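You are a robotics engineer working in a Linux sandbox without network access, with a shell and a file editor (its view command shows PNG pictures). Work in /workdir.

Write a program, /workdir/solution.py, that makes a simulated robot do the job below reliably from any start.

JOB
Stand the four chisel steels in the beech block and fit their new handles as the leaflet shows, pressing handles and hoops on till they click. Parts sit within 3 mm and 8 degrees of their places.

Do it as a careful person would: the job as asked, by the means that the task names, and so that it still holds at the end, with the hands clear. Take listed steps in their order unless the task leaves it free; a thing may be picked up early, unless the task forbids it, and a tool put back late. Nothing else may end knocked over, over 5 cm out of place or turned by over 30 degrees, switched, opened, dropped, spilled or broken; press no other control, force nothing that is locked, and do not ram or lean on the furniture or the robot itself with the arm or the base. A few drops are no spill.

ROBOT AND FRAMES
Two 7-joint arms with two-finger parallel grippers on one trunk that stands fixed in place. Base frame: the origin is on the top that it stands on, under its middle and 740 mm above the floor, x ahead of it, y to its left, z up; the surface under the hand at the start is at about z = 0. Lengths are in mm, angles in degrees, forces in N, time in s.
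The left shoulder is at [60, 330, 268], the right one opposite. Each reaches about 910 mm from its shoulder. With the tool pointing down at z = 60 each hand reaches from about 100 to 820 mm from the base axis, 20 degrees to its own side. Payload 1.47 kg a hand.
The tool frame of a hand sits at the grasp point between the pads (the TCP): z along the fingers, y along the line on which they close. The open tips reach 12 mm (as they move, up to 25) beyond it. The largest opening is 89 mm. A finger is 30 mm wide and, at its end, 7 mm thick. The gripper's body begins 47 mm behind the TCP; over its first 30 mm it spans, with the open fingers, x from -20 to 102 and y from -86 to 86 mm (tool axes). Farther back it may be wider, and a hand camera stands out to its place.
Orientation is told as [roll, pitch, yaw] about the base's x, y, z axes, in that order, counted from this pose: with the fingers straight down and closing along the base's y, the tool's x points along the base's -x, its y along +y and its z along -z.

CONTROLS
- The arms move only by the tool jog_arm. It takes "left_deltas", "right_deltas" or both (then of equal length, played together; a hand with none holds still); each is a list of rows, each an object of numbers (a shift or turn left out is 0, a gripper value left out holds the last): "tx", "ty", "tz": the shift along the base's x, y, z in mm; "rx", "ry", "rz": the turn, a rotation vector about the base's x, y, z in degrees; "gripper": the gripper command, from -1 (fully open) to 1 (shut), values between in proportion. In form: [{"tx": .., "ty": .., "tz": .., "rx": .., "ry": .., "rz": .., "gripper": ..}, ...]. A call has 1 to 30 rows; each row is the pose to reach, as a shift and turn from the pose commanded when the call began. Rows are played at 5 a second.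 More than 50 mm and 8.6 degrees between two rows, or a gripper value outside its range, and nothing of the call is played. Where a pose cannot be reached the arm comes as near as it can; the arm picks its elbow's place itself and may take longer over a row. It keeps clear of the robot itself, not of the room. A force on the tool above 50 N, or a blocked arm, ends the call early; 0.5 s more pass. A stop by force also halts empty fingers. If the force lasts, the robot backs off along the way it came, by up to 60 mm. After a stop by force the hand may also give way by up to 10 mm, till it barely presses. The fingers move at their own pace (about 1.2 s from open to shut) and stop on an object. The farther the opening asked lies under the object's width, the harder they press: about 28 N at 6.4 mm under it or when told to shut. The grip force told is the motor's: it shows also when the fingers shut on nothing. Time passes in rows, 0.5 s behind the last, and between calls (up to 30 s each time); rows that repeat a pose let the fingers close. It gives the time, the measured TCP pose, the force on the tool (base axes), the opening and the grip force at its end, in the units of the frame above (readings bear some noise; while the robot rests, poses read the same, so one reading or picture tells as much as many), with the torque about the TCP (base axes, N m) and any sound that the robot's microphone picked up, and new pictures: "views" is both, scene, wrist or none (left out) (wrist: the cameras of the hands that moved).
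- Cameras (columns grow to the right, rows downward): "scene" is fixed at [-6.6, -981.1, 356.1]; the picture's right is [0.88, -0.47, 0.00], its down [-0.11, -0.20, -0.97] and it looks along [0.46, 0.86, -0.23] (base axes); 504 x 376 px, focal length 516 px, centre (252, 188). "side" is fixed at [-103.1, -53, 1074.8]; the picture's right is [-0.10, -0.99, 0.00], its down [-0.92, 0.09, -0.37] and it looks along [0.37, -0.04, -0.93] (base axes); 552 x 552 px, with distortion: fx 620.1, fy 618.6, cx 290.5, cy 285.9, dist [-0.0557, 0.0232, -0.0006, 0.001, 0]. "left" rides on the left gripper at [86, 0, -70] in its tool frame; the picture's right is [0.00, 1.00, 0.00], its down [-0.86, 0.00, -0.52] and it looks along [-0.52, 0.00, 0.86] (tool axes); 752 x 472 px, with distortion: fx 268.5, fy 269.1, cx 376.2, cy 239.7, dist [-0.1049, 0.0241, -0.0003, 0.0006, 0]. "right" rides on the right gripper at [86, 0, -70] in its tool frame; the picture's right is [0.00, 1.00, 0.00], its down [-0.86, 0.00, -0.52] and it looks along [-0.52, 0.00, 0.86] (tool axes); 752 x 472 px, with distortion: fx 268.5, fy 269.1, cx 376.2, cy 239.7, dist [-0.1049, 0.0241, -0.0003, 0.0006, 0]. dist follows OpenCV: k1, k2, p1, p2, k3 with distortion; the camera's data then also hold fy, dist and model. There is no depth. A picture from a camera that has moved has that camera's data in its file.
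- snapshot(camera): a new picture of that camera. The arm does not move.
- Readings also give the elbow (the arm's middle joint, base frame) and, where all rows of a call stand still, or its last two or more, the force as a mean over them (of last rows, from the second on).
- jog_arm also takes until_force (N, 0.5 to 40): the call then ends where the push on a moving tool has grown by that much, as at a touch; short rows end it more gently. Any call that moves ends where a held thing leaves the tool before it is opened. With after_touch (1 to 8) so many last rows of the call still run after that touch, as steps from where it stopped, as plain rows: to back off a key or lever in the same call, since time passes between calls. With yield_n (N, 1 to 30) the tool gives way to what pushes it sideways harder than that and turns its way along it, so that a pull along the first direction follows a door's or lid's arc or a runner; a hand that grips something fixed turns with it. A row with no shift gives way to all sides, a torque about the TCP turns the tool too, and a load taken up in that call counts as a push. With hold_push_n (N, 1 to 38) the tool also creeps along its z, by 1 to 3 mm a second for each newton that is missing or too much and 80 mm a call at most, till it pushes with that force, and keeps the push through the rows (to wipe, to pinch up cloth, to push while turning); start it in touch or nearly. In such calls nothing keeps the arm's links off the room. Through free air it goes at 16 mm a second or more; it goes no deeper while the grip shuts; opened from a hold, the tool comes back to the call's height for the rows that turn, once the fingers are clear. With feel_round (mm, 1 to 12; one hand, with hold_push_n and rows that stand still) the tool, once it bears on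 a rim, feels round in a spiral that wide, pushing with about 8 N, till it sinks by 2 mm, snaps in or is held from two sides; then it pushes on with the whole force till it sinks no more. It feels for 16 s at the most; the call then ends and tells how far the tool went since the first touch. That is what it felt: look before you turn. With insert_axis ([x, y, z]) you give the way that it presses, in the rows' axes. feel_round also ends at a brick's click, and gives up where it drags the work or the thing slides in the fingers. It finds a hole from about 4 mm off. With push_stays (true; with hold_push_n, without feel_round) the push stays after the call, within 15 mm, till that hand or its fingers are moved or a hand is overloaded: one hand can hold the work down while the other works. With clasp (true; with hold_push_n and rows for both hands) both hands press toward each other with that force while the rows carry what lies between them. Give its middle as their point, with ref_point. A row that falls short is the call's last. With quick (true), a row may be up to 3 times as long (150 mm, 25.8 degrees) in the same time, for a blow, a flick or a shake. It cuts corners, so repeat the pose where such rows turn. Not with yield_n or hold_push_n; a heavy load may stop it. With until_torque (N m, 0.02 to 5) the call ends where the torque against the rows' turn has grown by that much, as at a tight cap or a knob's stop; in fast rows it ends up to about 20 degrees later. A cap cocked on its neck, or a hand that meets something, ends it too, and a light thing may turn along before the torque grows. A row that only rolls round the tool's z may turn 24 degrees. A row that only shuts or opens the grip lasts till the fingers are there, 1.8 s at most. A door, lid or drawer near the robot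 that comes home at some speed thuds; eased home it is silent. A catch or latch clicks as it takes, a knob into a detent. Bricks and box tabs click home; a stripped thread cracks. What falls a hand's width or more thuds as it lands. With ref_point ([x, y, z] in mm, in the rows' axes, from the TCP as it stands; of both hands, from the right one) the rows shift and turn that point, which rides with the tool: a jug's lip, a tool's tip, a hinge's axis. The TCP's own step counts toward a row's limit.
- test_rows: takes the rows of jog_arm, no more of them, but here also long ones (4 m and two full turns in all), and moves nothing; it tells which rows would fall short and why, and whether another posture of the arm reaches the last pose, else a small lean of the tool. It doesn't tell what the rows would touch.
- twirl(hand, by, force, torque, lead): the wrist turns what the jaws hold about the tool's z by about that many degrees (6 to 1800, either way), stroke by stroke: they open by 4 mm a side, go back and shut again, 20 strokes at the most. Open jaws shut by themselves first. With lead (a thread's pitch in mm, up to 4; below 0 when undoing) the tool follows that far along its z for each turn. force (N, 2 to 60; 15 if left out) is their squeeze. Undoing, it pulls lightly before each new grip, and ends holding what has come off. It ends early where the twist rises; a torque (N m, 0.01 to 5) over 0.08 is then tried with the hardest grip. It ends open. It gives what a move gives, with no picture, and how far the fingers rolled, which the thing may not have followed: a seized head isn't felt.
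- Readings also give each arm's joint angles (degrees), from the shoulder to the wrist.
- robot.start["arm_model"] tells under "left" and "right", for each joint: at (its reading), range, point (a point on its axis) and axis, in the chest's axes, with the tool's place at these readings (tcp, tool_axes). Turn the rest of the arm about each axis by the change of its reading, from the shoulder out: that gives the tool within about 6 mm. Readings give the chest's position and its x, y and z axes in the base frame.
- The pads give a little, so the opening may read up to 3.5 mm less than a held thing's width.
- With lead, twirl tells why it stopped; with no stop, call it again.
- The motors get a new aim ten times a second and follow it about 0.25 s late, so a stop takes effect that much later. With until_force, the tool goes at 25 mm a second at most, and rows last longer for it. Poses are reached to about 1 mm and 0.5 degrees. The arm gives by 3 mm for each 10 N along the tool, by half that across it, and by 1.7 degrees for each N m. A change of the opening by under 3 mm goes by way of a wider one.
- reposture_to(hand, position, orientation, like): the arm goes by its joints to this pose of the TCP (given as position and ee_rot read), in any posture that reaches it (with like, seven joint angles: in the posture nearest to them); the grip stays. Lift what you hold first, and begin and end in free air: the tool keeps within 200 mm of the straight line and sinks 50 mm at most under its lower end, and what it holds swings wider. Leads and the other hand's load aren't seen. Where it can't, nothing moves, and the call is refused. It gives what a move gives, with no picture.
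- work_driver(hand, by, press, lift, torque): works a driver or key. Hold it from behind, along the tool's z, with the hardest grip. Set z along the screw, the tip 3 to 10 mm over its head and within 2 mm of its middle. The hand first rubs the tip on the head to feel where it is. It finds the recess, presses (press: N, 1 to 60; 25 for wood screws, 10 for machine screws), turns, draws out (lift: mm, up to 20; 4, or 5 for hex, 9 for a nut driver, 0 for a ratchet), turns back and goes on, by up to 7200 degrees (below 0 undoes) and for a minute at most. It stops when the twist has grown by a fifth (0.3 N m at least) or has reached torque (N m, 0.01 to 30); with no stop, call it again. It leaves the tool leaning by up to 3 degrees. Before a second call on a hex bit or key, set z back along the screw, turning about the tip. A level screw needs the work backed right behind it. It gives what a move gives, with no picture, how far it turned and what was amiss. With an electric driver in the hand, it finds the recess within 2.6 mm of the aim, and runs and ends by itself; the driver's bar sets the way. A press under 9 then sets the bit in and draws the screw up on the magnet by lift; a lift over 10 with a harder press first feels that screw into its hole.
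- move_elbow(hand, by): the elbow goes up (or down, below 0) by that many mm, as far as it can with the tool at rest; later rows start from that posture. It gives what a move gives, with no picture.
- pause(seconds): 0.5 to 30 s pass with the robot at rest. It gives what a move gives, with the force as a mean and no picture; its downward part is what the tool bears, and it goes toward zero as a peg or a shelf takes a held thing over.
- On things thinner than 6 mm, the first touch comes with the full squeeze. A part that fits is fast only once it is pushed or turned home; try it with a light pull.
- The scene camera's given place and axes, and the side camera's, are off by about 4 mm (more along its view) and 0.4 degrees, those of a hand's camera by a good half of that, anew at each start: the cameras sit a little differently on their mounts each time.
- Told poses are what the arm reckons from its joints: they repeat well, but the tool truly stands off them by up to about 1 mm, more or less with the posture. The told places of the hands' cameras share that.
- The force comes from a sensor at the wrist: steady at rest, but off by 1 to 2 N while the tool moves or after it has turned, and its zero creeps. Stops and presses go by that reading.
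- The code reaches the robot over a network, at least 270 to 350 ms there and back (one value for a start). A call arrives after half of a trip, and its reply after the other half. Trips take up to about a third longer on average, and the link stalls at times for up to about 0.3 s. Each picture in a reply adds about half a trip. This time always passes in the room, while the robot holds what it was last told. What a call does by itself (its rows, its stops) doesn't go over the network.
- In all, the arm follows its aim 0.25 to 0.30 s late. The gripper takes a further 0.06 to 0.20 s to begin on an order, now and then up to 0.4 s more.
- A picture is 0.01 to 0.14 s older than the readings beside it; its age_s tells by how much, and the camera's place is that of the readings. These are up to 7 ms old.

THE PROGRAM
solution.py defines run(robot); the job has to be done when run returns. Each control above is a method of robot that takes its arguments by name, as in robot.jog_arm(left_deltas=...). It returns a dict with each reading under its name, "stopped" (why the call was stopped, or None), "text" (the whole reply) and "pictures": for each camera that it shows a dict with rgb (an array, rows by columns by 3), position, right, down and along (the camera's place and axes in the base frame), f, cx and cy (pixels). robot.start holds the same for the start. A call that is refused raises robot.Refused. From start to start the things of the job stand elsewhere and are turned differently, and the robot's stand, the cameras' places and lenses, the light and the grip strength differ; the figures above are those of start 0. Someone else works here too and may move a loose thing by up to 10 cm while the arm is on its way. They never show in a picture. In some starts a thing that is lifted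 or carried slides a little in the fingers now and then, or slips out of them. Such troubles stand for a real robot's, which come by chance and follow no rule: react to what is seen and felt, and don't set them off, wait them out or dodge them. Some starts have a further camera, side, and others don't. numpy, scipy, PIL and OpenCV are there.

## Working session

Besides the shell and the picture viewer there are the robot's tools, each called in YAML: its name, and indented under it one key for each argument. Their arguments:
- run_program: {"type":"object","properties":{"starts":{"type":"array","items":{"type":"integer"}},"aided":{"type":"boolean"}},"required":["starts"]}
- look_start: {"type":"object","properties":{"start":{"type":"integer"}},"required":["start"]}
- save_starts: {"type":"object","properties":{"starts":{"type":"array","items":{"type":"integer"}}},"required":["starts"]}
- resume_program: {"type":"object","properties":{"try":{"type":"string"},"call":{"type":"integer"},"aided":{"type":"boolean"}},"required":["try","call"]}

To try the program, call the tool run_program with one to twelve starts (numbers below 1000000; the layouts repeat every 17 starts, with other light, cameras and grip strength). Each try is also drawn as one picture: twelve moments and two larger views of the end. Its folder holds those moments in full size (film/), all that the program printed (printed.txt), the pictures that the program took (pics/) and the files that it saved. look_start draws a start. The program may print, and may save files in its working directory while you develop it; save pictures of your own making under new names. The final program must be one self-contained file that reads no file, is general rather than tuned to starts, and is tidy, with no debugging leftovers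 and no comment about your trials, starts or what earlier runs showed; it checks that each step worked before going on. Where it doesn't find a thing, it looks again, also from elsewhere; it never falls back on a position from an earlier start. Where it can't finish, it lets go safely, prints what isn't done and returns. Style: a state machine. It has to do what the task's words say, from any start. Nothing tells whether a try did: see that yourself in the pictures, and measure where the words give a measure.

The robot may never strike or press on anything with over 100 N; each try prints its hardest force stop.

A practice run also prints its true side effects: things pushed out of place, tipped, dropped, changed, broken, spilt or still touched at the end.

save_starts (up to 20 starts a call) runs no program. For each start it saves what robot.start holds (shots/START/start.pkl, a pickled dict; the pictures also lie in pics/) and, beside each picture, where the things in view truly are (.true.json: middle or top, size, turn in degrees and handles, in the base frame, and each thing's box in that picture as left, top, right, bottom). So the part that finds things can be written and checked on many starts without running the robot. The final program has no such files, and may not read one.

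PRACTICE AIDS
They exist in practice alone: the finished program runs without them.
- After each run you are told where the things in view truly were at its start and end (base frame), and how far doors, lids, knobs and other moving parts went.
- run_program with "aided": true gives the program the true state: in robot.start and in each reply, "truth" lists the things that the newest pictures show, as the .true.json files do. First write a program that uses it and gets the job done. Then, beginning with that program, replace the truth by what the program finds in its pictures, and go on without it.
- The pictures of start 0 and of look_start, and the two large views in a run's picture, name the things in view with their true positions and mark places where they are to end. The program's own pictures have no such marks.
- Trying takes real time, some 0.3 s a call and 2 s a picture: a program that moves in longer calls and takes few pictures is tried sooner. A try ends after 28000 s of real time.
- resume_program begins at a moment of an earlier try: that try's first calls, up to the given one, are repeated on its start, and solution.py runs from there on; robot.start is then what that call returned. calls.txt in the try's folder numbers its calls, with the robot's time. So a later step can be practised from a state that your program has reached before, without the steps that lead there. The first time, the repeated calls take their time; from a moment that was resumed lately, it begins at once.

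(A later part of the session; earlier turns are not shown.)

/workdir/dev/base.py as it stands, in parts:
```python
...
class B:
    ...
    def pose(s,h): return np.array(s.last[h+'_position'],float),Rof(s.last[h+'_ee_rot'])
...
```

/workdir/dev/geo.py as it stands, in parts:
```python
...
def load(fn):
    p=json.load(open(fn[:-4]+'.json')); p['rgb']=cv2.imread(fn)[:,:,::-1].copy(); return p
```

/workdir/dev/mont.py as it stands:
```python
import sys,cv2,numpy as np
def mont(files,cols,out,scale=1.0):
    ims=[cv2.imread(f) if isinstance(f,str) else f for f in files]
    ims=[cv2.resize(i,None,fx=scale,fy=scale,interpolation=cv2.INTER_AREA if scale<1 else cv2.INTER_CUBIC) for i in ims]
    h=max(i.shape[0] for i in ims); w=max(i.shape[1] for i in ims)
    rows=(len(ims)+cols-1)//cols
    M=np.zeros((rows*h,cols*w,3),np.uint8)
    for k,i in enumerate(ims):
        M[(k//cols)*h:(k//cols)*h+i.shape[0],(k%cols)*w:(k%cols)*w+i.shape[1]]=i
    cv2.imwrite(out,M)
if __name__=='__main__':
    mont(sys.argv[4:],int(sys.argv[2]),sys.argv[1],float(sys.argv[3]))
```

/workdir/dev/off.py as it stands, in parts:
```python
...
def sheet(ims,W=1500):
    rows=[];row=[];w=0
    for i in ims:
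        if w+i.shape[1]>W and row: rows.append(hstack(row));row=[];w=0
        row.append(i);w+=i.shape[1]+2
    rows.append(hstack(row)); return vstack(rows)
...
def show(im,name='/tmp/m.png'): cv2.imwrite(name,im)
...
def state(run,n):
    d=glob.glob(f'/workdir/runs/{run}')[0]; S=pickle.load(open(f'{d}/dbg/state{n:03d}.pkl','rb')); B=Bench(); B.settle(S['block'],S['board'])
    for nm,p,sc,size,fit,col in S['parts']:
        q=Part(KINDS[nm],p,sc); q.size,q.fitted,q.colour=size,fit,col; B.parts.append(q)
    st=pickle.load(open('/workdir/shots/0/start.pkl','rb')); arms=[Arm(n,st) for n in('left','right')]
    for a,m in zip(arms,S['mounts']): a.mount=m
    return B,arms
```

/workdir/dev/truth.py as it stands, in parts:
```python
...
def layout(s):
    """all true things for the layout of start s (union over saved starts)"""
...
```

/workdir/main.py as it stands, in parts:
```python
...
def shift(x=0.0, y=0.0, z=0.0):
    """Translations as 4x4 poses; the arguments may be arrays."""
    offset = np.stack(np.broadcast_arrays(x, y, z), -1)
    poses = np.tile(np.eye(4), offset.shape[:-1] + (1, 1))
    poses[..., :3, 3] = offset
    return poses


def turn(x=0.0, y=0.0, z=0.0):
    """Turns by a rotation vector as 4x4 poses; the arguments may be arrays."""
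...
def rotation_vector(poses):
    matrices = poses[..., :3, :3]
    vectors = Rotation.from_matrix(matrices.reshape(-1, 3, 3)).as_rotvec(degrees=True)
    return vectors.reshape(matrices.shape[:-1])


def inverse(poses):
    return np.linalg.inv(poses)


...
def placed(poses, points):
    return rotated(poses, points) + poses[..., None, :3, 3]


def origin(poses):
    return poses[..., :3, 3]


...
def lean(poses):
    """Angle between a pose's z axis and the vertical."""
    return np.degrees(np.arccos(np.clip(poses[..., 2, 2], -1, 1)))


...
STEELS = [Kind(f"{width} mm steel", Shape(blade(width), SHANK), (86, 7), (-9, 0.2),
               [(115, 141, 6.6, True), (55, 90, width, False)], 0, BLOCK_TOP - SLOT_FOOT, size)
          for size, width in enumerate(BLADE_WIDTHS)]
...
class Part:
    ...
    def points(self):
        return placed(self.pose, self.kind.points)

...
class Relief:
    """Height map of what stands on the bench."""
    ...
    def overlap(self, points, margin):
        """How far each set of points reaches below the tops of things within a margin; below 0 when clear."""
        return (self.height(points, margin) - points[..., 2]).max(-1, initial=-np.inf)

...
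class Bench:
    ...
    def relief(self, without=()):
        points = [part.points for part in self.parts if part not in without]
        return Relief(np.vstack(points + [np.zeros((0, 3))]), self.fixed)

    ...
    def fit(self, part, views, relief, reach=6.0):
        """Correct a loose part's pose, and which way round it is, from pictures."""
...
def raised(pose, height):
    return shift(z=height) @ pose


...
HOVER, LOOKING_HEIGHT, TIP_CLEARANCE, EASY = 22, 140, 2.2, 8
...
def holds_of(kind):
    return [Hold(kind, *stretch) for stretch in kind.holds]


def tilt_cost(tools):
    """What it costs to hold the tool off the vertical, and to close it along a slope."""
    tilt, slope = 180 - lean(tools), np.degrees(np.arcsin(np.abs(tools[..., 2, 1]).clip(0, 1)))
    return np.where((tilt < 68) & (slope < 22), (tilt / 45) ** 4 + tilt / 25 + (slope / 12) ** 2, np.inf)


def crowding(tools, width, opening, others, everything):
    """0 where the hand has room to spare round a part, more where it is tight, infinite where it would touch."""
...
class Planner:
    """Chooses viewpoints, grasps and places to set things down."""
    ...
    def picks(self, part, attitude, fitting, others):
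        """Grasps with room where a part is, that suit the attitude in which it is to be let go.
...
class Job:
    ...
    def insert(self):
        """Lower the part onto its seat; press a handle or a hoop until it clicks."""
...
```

```bash
cd /workdir; cut -c1-230 runs/015_start1/log.txt | grep -v "^    shows" | sed -n '/^#221/,$p' | head -70; tail -30 runs/015_start1/printed.txt | cut -c1-250
```

```text
#221 t889 choose
  locate 22 mm steel [477.6 449.2  12.5] -> slot 2
    fit 22 mm steel 2 0.40 [478.1 449.6  12.8] d [0.5 0.4 0.2] lean 86
    plan 22 mm steel left 13.4 PARK [408.7 331.8  13.8] +8 +8 w 22 38
!! approach: the left arm fell short of its goal
#227 t917 recover
!! recover: the left arm fell short of its goal
#228 t919 recover
#230 t922 choose
  locate 30 mm steel [468.8  67.9  19.9] -> slot 3
!! locate: the left arm fell short of its goal
#231 t926 recover
#232 t928 choose
  locate 30 mm steel [468.8  67.9  19.9] -> slot 3
    fit 30 mm steel 2 0.64 [466.2  70.3  21.4] d [-2.6  2.4  1.4] lean 85
    fit 30 mm steel 2 0.64 [466.1  70.3  21.3] d [-0.   0.  -0.1] lean 86
    fit ferrule 1 0.76 [406.1 139.2  19.9] d [-3.6  2.2 -0. ] lean 0
    fit ferrule 1 0.76 [406.  139.2  19.9] d [-0. -0. -0.] lean 0
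    plan 30 mm steel left 11.8 fit +40 -44 w 6.6 22.6
   #240 jog_arm 4  [462.1 134.7  50.7] F [-0.2  0.1  0.1] w 22.7
   #242 jog_arm  STOP stopped in row 5 (left hand): the held thing left the tool;  [462.  134.9  84.5] F [-0.1  0.1 -0.5] w 0.0
!! take: the left arm was stopped: stopped in row 5 (left hand): the held thing left the tool; the commanded pose is now the measured one
#242 t960 recover
!! a 30 mm steel is not where it was
#244 t964 search_nearby
    found han(122,-9,0)0.72 han(514,-100,0)0.71 han(381,-140,0)0.70 han(458,-138,0)0.67 fer(312,556,0)0.68 hoo(90,-209,0)0.76 22 (478,449,86)0.40 10 (310,310,85)0.66 hoo(170,218,0)0.75 16 (334,49,88)0.51 fer(211,123,0)0.78 hoo(374
#250 t987 choose
#250 t987 survey
    found han(122,-9,0)0.72 han(514,-100,0)0.71 han(381,-140,0)0.70 han(458,-138,0)0.67 fer(312,556,0)0.68 hoo(90,-209,0)0.76 22 (478,449,86)0.40 10 (310,310,85)0.66 hoo(170,218,0)0.75 16 (334,49,88)0.51 fer(211,123,0)0.78 hoo(374
#268 t1045 choose
  locate 30 mm steel [464.2  74.5  18.4] -> slot 3
    fit 30 mm steel 2 0.69 [463.5  74.5  19.1] d [-0.7  0.   0.8] lean 86
    fit 16 mm steel 1 0.54 [331.6  51.5  12.7] d [-3.   2.2 -3.2] lean 89
    fit 16 mm steel 1 0.57 [331.1  54.9   9.4] d [-0.5  3.3 -3.3] lean 91
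    plan 30 mm steel left 9.4 fit +40 -45 w 6.6 22.6
   #276 jog_arm 4  [457.8 139.6  46.2] F [0.1 0.3 0. ] w 22.7
    measure_held 0.28 [-0.2 -1.   0.8] [-0.5 -1.4 -1.3]
    measure_held 0.36 [ 0.3 -0.5  1.7] [-0.  4. -2.]
    measure_held 0.19 [ 0.6 -0.2  1.4] [-0.6 -0.8  1.2]
    measure_held 0.16 [ 1.  -0.6 -0.4] [-0.5 -2.3  3.8]
    measure_held 0.27 [ 0.9 -0.6 -0.7] [ 0.6 -0.  -1.3]
    measure_held 0.19 [ 0.3 -0.4  1.6] [-0.7 -0.7  0.1]
    measure_held 0.35 [-3.1 -0.3  0. ] [-1.2  0.2 -1.9]
    measure_held 0.27 [ 4.7 -0.2 -2.3] [ 0.5 -2.6  1.6]
    measure_held 0.25 [-2.8 -0.3  0.3] [0.2 0.2 0.2]
    measure_seat 0.15 [0.7 1.6 0.1] [0.  0.  1.1]
!! align: slot 4 doesn't show where it should
#279 t1087 recover
    measure_held 0.37 [0.3 0.2 0.7] [-1.2 -1.8 -1.8]
    measure_held 0.48 [ 2.7  0.8 -1.3] [1.2 1.2 1.1]
    measure_held 0.26 [ 2.1 -0.4  1.3] [-0.4  2.6  0.8]
    measure_held 0.18 [ 1.3 -0.1  1.9] [-0.9 -0.3  3.6]
    measure_held 0.41 [3.5 0.6 1.9] [ 1.1 -0.1  1. ]
    measure_held 0.25 [ 1.2 -1.5  0.9] [-0.2 -0.6 -1.2]
    measure_held 0.37 [ 0.3  0.4 -1.7] [-1.6  0.2 -2.4]
    measure_held 0.53 [ 3.4  0.6 -1.6] [-2.3 -3.2 11.6]
    measure_seat 0.13 [ 1.2 -0.  -0.1] [-0.  -0.   0.8]
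!! align: slot 4 doesn't show where it should
#281 t1092 recover
    measure_held 0.64 [ 1.3  0.5 -0.5] [-0.3  0.1  1.1]
    measure_seat 0.21 [-0.8 -0.4 -0.2] [-0.   0.  -0.4]
!! align: slot 4 doesn't show where it should
#283 t1098 recover
    measure_held 0.61 [0.2 0.3 0.1] [-0.1 -0.   0.1]
    measure_seat 0.21 [-1.1 -0.6 -0.1] [-0.   0.  -0.6]
!! align: slot 4 doesn't show where it should
#285 t1103 recover
    measure_held 0.56 [1.8 0.  0.2] [-0.1  2.7  2.8]
    measure_seat 0.18 [ 0.1 -1.  -0.1] [-0.   0.  -0.1]
!! align: slot 4 doesn't show where it should
#297 align: slot 4 doesn't show where it should
#299 align: slot 4 doesn't show where it should
#301 align: slot 4 doesn't show where it should
#303 align: slot 4 doesn't show where it should
#305 align: slot 4 doesn't show where it should
#307 align: slot 4 doesn't show where it should
#309 align: slot 4 doesn't show where it should
#311 align: slot 4 doesn't show where it should
#313 align: slot 4 doesn't show where it should
#315 align: slot 4 doesn't show where it should
#317 align: slot 4 doesn't show where it should
#319 align: slot 4 doesn't show where it should
#321 align: slot 4 doesn't show where it should
#323 align: slot 4 doesn't show where it should
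#325 align: slot 4 doesn't show where it should
#327 align: slot 4 doesn't show where it should
#329 align: slot 4 doesn't show where it should
#331 align: slot 4 doesn't show where it should
#333 align: slot 4 doesn't show where it should
#335 align: slot 4 doesn't show where it should
#337 align: slot 4 doesn't show where it should
#339 align: slot 4 doesn't show where it should
#341 align: slot 4 doesn't show where it should
#343 align: slot 4 doesn't show where it should
#345 align: slot 4 doesn't show where it should
#347 align: slot 4 doesn't show where it should
#349 align: slot 4 doesn't show where it should
#351 align: slot 4 doesn't show where it should
#352 Not done: 10 mm steel in slot 1, ferrule in slot 1, handle in slot 1, hoop in slot 1, 16 mm steel in slot 2, ferrule in slot 2, handle in slot 2, hoop in slot 2, 22 mm steel in slot 3, ferrule in slot 3, handle in slot 3, hoop in slot 3, 30 mm s
calls 352 t 1268 cpu 174 MB 456
```

```bash
cd /workdir; sed -n 224,234p runs/015_start1/calls.txt | cut -c1-600; sed -n 28,34p runs/015_start1/calls.txt | cut -c1-400
```

```text
224 903.0 s move_elbow
225 907.8 s jog_arm
226 911.5 s jog_arm
227 917.4 s jog_arm
228 919.2 s jog_arm
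229 920.7 s jog_arm
230 922.2 s jog_arm
231 926.1 s jog_arm
232 927.9 s jog_arm
233 929.5 s jog_arm
234 931.1 s move_elbow
28 108.2 s jog_arm
29 112.8 s jog_arm
30 115.3 s jog_arm
31 117.4 s jog_arm
32 120.3 s jog_arm
33 122.6 s jog_arm
34 124.2 s jog_arm
```

```bash
cd /workdir; ls runs/015_start1/film; ls runs/015_start1/pics | grep -v json | awk -F_ '$1>=215 && $1<=240' | tr '\n' ' '; grep -n "side effect\|true\|pushed" runs/015_start1/printed.txt | head; cat dev/truth.py; ls shots/1 shots/1/pics; python3 -c "
import json;d=json.load(open('shots/1/pics/000_side.true.json'));print(d if isinstance(d,dict) and len(str(d))<1500 else str(d)[:1500])"
```

```text
00_0s.png
01_34s.png
02_64s.png
03_129s.png
04_186s.png
05_287s.png
06_365s.png
07_537s.png
08_748s.png
09_978s.png
10_1087s.png
11_1269s.png
216_left.png 217_left.png 218_left.png 219_left.png 220_left.png 221_left.png 222_left.png 223_left.png 225_left.png 226_left.png 227_left.png 229_right.png 231_left.png 232_left.png 235_left.png 236_left.png 237_left.png 238_left.png 239_left.png 240_left.png import json,glob,pickle,numpy as np
def layout(s):
    """all true things for the layout of start s (union over saved starts)"""
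    T={}
    for k in (s%17,s%17+17):
        for f in sorted(glob.glob(f'/workdir/shots/{k}/pics/*.true.json')):
            for t in json.load(open(f))['things']:
                key=None
                for kk,u in T.items():
                    if u['name']==t['name'] and np.linalg.norm(np.subtract(u['centre'],t['centre']))<6: key=kk
                if key is None: T[len(T)]=t
    return sorted(T.values(),key=lambda t:t['name'].split()[-1]+t['name'])
if __name__=='__main__':
    for s in range(17):
        L=layout(s)
        print(s,len(L),' '.join('%s(%d,%d,%d%s)'%((t['name'][:2]+t['name'].split()[-1][:2].upper()),*t['centre'],'' if t['tilt']<5 else ' t%d y%d'%(t['tilt'],t['yaw'])) for t in L))
shots/1:
pics
start.pkl

shots/1/pics:
000_left.json
000_left.png
000_left.true.json
000_right.json
000_right.png
000_right.true.json
000_scene.json
000_scene.png
000_scene.true.json
000_side.json
000_side.png
000_side.true.json
{'time_s': 0.0, 'things': [{'name': 'narrow chisel steel', 'centre': [419.0, 385.0, 88.0], 'size': [19.0, 19.0, 144.0], 'yaw': -90.0, 'tilt': 1, 'foot_top_z': [16.0, 160.0], 'box': [167, 135, 182, 160]}, {'name': 'brass ferrule', 'centre': [314.0, 557.0, 8.0], 'size': [23.0, 23.0, 16.0], 'yaw': -158.0, 'tilt': 0, 'foot_top_z': [0.0, 16.0]}, {'name': 'medium chisel steel', 'centre': [339.0, 465.0, 88.0], 'size': [19.0, 19.0, 144.0], 'yaw': -90.0, 'tilt': 1, 'foot_top_z': [16.0, 160.0], 'box': [123, 156, 141, 177]}, {'name': 'brass ferrule', 'centre': [200.0, 133.0, 20.0], 'size': [23.0, 23.0, 16.0], 'yaw': 142.0, 'tilt': 0, 'foot_top_z': [12.0, 28.0], 'box': [233, 270, 243, 281]}, {'name': 'wide chisel steel', 'centre': [419.0, 465.0, 88.0], 'size': [22.0, 19.0, 144.0], 'yaw': -90.0, 'tilt': 1, 'foot_top_z': [16.0, 160.0], 'box': [138, 126, 155, 150]},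 {'name': 'brass ferrule', 'centre': [379.0, 509.0, 20.0], 'size': [23.0, 23.0, 16.0], 'yaw': -171.0, 'tilt': 0, 'foot_top_z': [12.0, 28.0], 'box': [129, 156, 138, 166]}, {'name': 'broadest chisel steel', 'centre': [458.0, 86.0, 19.0], 'size': [30.0, 19.0, 144.0], 'yaw': -175.0, 'tilt': 86, 'foot_top_z': [4.0, 33.0], 'box': [268, 181, 323, 204]}, {'name': 'brass ferrule', 'centre': [397.0, 153.0, 20.0], 'size': [23.0, 23.0, 16.0], 'yaw': 154.0, 'tilt': 0, 'foot_top_z': [12.0, 28.0], 'box': [256, 197, 266, 207]}, {'name': 'ash handle', 'centre': [123.0, -9.0, 57.0], 'size': [32.0, 32.0, 114.0], 'yaw': 42.0, 'tilt': 0, 'foot_top_z'
```

```bash
cd /workdir; cat > /tmp/t1.py <<'E'
import sys; sys.path.insert(0,'/workdir/dev')
from off import *
B,arms=state('015_start1',86)
P=Planner(B,arms)
part=[p for p in B.parts if p.kind is STEELS[0]][0]
print(part.middle,lean(part.pose),part.pose[:3,:3], part.points[:,2].min())
others=B.relief([part])
for hold in holds_of(part.kind):
    print(hold.width,len(hold.tools))
    for roll in hold.rolls[:7]:
        tools=part.pose@turn(z=roll)@hold.tools
        tc=np.isfinite(tilt_cost(tools)); ov=others.overlap(placed(tools,hold.corners),0)
        ok=tc&(ov<=-TIP_CLEARANCE)
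        c=crowding(tools[ok],hold.width,hold.width+9,others,Relief(part.points,others)) if ok.any() else []
        print(' ',roll,tc.sum(),ok.sum(),np.isfinite(c).sum())
for face in (0,180):
    att=turn(y=86)@turn(z=face)@shift(z=-72); att=raised(att,12-placed(att,part.kind.points)[:,2].min())
    print(face,len(P.picks(part,att,False,others)))
print(len(P.picks(part,shift(z=28),True,others)))
E
python3 /tmp/t1.py; ls runs/015_start4/dbg | grep "^09[0-9]"; ls runs/015_start4/pics | grep "^09.*png"
```

```text
[310.95 310.13  18.44] 85.77247125360987 [[ 0.07  0.03 -1.  ]
 [-0.    1.    0.03]
 [ 1.   -0.    0.07]] 11.452292191584998
6.6 2884
  0 1170 37 0
  15 1170 117 0
  30 0 0 0
  45 0 0 0
  60 0 0 0
  75 0 0 0
  90 0 0 0
10 8306
  -8 3457 0 0
  0 3457 0 0
  8 3457 0 0
  172 3457 0 0
  180 3457 0 0
  188 3457 0 0
0 0
180 0
0
092_028_fit.jpg
092_029_fit.jpg
094_030_fit.jpg
094_031_fit.jpg
090_left.png
093_left.png
099_left.png
```

```bash
cd /workdir; cat > /tmp/t2.py <<'E'
import sys; sys.path.insert(0,'/workdir/dev')
from off import *
import shutil
ims=[cv2.imread(f) for f in sorted(glob.glob('runs/015_start4/dbg/09[2-5]*fit.jpg'))]
show(sheet([cv2.resize(i,None,fx=1,fy=1) for i in ims],1400))
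E
python3 /tmp/t2.py; ls runs/015_start4/pics | grep png | tr '\n' ' ' | cut -c1-1500
```

```text
000_left.png 000_right.png 000_scene.png 000_side.png 004_left.png 005_left.png 007_left.png 008_left.png 011_left.png 014_left.png 015_left.png 020_right.png 021_right.png 022_right.png 025_right.png 028_right.png 031_right.png 032_right.png 036_left.png 039_left.png 043_left.png 050_left.png 051_left.png 057_left.png 058_left.png 061_left.png 067_left.png 072_left.png 074_left.png 076_left.png 083_left.png 088_left.png 089_left.png 090_left.png 093_left.png 099_left.png 105_left.png 106_left.png 109_left.png 114_left.png 120_left.png 121_left.png 124_left.png 129_left.png 134_left.png 140_left.png 141_left.png 144_left.png 149_left.png 154_left.png 155_left.png 160_right.png 165_right.png 170_right.png 172_left.png 175_left.png 180_left.png 181_left.png 188_left.png 189_left.png 191_left.png 197_left.png 201_left.png 202_left.png 203_left.png 206_left.png 211_left.png 216_left.png 218_right.png 222_left.png 228_left.png 232_left.png 234_right.png 237_right.png 242_right.png 244_right.png 246_right.png 248_right.png 251_right.png 253_right.png 255_right.png 257_right.png 259_right.png 261_right.png 263_right.png 266_right.png 268_right.png 270_right.png 272_right.png 274_right.png 276_right.png 278_right.png 280_right.png 283_right.png 285_right.png 287_right.png 289_right.png 291_right.png 293_right.png 295_right.png 297_right.png 299_right.png 302_right.png 304_right.png 306_right.png 308_right.png 310_right.png 312_right.png 314_right.png 316_right.png 319_right.png 321_r
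```

View /tmp/m.png

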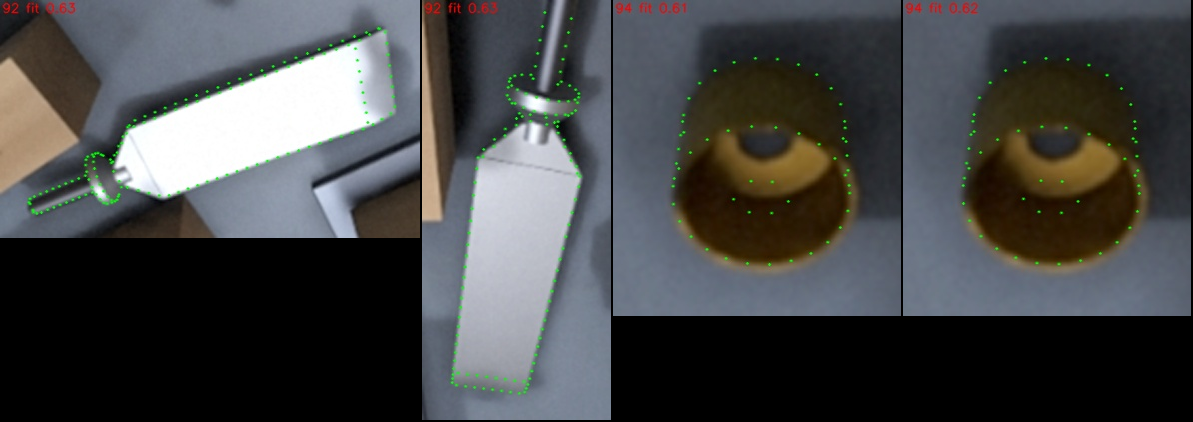

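```bash
cd /workdir; cat > /tmp/t3.py <<'E'
import sys; sys.path.insert(0,'/workdir/dev')
from off import *
for s in range(34,51):
    b,bo,parts,m=pickle.load(open(f'dev/found{s}.pkl','rb')); d=inverse(b)@bo
    print(s,origin(b),rotation_vector(b)[2].round(2),origin(d),rotation_vector(d)[2].round(2))
print(sorted({t['name'] for s in range(17) for t in layout(s)}))
E
python3 /tmp/t3.py; cat dev/t_find.py dev/t_plan.py
```

```text
34 [333.14 -99.22  -0.22] -0.25 [ 0.25  0.4  -0.48] 0.05
35 [284.86 150.56  -0.9 ] -0.06 [ 0.21  0.13 -0.23] 0.02
36 [335.58   0.27  -0.2 ] 0.13 [-0.09 -0.11 -0.46] -0.01
37 [335.27  -0.39  -0.03] 0.19 [ 0.05 -0.   -0.59] -0.06
38 [334.32   0.08  -0.62] 0.04 [ 0.05  0.15 -0.49] -0.03
39 [ 335.62 -100.3    -0.1 ] 0.14 [-0.45  0.07 -0.68] -0.02
40 [334.87   0.12  -0.56] 0.11 [ 0.11  0.06 -0.23] -0.04
41 [334.18 -99.63  -0.26] -0.05 [ 0.19  0.07 -0.34] 0.04
42 [285.54  49.77  -0.07] 0.03 [-0.15  0.04 -0.72] -0.03
43 [334.5  151.13  -0.18] -0.02 [-0.2  -0.14 -0.56] 0.02
44 [ 335.13 -100.02   -0.3 ] 0.14 [-0.11 -0.07 -0.47] -0.02
45 [284.33  -0.13   0.24] 0.0 [ 0.04  0.07 -0.91] -0.06
46 [334.65  98.62  -0.35] -0.0 [-0.01  0.28 -0.5 ] -0.06
47 [335.28  99.53  -0.38] 0.05 [-0.01  0.16 -0.62] -0.03
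48 [ 285.92 -149.7    -0.55] 0.06 [ 0.01 -0.39 -0.55] 0.05
49 [334.51 -49.52  -0.12] -0.1 [ 0.03 -0.03 -0.64] -0.05
50 [285.07  49.85  -0.04] -0.12 [-0.12  0.22 -0.45] 0.02
['ash handle', 'beech handling block', 'boxwood handle', 'brass ferrule', 'broadest chisel steel', 'medium chisel steel', 'narrow chisel steel', 'stained handle', 'steel hoop', 'walnut handle', 'wide chisel steel']
from off import *
for s in map(int,sys.argv[1:]):
    arms,V=survey(s); B=Bench(); B.find_block(V); L=layout(s); t=time.time(); B.find_racked(V)
    P=B.search({HANDLE:4,FERRULE:4,STEELS[3]:1,HOOP:4},V,(0,576),(-576,576)); m0={k:a.mount for k,a in arms.items()}; B.recalibrate(V)
    line=[s,'%.0fs'%(time.time()-t),np.array(B.debug2)]
    for (kind,nm),(tries,good) in zip(((HANDLE,'handle'),(FERRULE,'ferrule'),(STEELS[3],'broadest'),(HOOP,'hoop')),B.debug):
        T=[x for x in L if nm in x['name']]; C=np.array([x['centre'] for x in T]); o=[]; hit=set(); lo=1
        for p in [p for p in P if p.kind is kind]:
            d=length(C-p.middle); j=d.argmin()
            if d[j]<12:
                hit.add(j); lo=min(lo,p.score)
                if d[j]>3 or abs(lean(p.pose)-T[j]['tilt'])>4: o.append('(d%d %d/%d)'%(d[j],lean(p.pose),T[j]['tilt']))
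            else: o.append('FALSE%.2f@%d,%d'%(p.score,*p.middle[:2]))
        fa=[p.score for p in good if length(C-p.middle).min()>12]
        line+=['|',nm[:3],tries,'%.2f'%lo,*(['f%.2f'%max(fa)] if fa else []),*o,*['MISS%s'%T[j]['centre'] for j in range(len(T)) if j not in hit]]
    line+=['roll %d'%np.degrees(np.arctan2(p.pose[2,1],-p.pose[2,0])) for p in P if p.kind.is_steel]
    print(*line); pickle.dump((B.block,B.board,[(p.kind.name,p.pose,p.score,p.colour) for p in B.parts],{k:a.mount for k,a in arms.items()}),open(f'/workdir/dev/found{s}.pkl','wb'))
from off import *
def desc(m):
    t=m.goal@m.grasp
    def tl(T): return '%+d'%((180-lean(T))*np.sign(T[2,0]+1e-6))
    z=''
    if m.part.kind.is_steel: z=('T' if m.width<8 else 'B')+('!' if m.fits and m.goal[0,0]<0 else '')
    return '%s%s%.1f[%s>%s%s]'%(z,m.arm.name[0],m.cost,tl(m.pick),tl(t),' n' if m.opening-m.width<10 else '')
for s in map(int,sys.argv[1:]):
    _,V,B=known(s); st=pickle.load(open(f'/workdir/shots/{s%17}/start.pkl','rb'))
    arms=[Arm(n,st) for n in ('left','right')]; P=Planner(B,arms); stacks=[[],[],[],[]]; out=[]; t0=time.time(); n=0
    for k,p in enumerate([p for p in B.parts if p.kind is HANDLE]): p.size=k
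    for step in range(4):
        todo=[p for p in B.parts if p.kind in [build(k)[step] for k in range(4)]]
        todo.sort(key=lambda p:p.upright if step==2 else not p.upright); out.append('|'); tries=0
        while todo and tries<9:
            tries+=1
            p=todo.pop(0); size=p.size if p.size is not None else ([k for k in range(4) if len(stacks[k])==step]+[3])[0]
            seat=B.block@shift(0,SLOT_Y[size],SLOT_FOOT+p.kind.seat); arm=P.nearest_arm(p.middle); n+=1
            m=P.next_move(p,seat,stacks[size],arm)
            if not m: out.append('NONE(%d,%d)'%tuple(p.middle[:2])); todo.append(p); continue
            q=m.part
            if not m.fits:
                out.append(('park' if q is p else 'ASIDE-'+q.kind.name)+desc(m)+'f%d'%(placed(m.goal,q.kind.points)[:,2].min()-12)+'(%d,%d)'%tuple(q.middle[:2])); q.pose=m.goal; q.pose=raised(q.pose,12-q.points[:,2].min()); todo.insert(0,p); continue
            if m.cost>4: out.append(desc(m)+('(%d,%d)'%tuple(p.middle[:2]) if m.cost>6 else ''))
            p.pose=m.goal; p.fitted=True; stacks[size].append(p)
    print(s%17,'%.0fs'%((time.time()-t0)),*out,flush=True)
```

```bash
cd /workdir; cat > /tmp/t3.py <<'E'
import sys; sys.path.insert(0,'/workdir/dev')
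from off import *
for s in (0,1,5): print([t for t in layout(s) if 'block' in t['name']])
print([ (s,t['name'],t['centre'],t['tilt']) for s in range(17) for t in layout(s) if t['tilt']>100])
E
python3 /tmp/t3.py
```

```text
[]
[]
[]
[(3, 'steel hoop', [398.0, -429.0, 6.0], 180), (6, 'steel hoop', [182.0, -341.0, 6.0], 180)]
```

```bash
cd /workdir; grep -l "beech" shots/*/pics/*.true.json | head -3; python3 - <<'E'
import json,glob
n=0
for f in glob.glob('/workdir/shots/*/pics/*.true.json'):
    for t in json.load(open(f))['things']:
        if 'beech' in t['name'] and n<3: print(f,t); n+=1
E
```

```text
shots/31/pics/000_left.true.json
shots/31/pics/000_right.true.json
shots/31/pics/000_scene.true.json
/workdir/shots/31/pics/000_side.true.json {'name': 'beech handling block', 'centre': [285.0, -150.0, 41.0], 'size': [316.0, 96.0, 58.0], 'yaw': -90.0, 'tilt': 0, 'foot_top_z': [12.0, 70.0], 'box': [235, 265, 391, 364]}
/workdir/shots/31/pics/000_scene.true.json {'name': 'beech handling block', 'centre': [285.0, -150.0, 41.0], 'size': [316.0, 96.0, 58.0], 'yaw': -90.0, 'tilt': 0, 'foot_top_z': [12.0, 70.0], 'box': [217, 170, 283, 251]}
/workdir/shots/31/pics/000_right.true.json {'name': 'beech handling block', 'centre': [285.0, -150.0, 41.0], 'size': [316.0, 96.0, 58.0], 'yaw': -90.0, 'tilt': 0, 'foot_top_z': [12.0, 70.0], 'box': [363, 47, 642, 139]}
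```

```bash
cd /workdir; grep -l "beech" shots/*/pics/*.true.json | cut -d/ -f2 | sort -n | uniq -c | tr '\n' ' '; ls shots | sort -n | tr '\n' ' '; python3 - <<'E'
import json,glob
for s in (14,31):
  d=json.load(open(f'/workdir/shots/{s}/pics/000_side.true.json')) if glob.glob(f'/workdir/shots/{s}/pics/000_side.true.json') else json.load(open(f'/workdir/shots/{s}/pics/000_scene.true.json'))
  print(s,list(d.keys()),[(t['name'][:8],t['centre']) for t in d['things']])
E
grep -rn "beech" runs/*/printed.txt | head
```

```text
      4 31 0 1 2 3 4 5 6 7 8 9 10 11 12 13 14 15 16 17 18 19 20 21 22 23 24 25 26 27 28 29 30 31 32 33 14 ['time_s', 'things'] [('narrow c', [419.0, 85.0, 88.0]), ('brass fe', [139.0, -60.0, 8.0]), ('medium c', [339.0, 165.0, 88.0]), ('brass fe', [268.0, 251.0, 13.0]), ('wide chi', [419.0, 165.0, 88.0]), ('brass fe', [334.0, 214.0, 20.0]), ('broadest', [161.0, -141.0, 15.0]), ('brass fe', [429.0, -159.0, 20.0]), ('ash hand', [368.0, -326.0, 69.0]), ('steel ho', [107.0, -123.0, 6.0]), ('boxwood ', [371.0, -176.0, 69.0]), ('steel ho', [25.0, -441.0, 6.0]), ('stained ', [371.0, -256.0, 69.0]), ('steel ho', [456.0, -270.0, 18.0]), ('walnut h', [224.0, -527.0, 69.0]), ('steel ho', [378.0, -119.0, 18.0])]
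31 ['time_s', 'things'] [('narrow c', [419.0, 85.0, 88.0]), ('brass fe', [139.0, -60.0, 8.0]), ('medium c', [339.0, 165.0, 88.0]), ('brass fe', [268.0, 251.0, 13.0]), ('wide chi', [419.0, 165.0, 88.0]), ('brass fe', [334.0, 214.0, 20.0]), ('broadest', [161.0, -141.0, 15.0]), ('brass fe', [429.0, -159.0, 20.0]), ('ash hand', [368.0, -326.0, 69.0]), ('steel ho', [107.0, -123.0, 6.0]), ('boxwood ', [371.0, -176.0, 69.0]), ('stained ', [371.0, -256.0, 69.0]), ('steel ho', [456.0, -270.0, 18.0]), ('walnut h', [224.0, -527.0, 69.0]), ('steel ho', [378.0, -119.0, 18.0]), ('beech ha', [285.0, -150.0, 41.0])]
```

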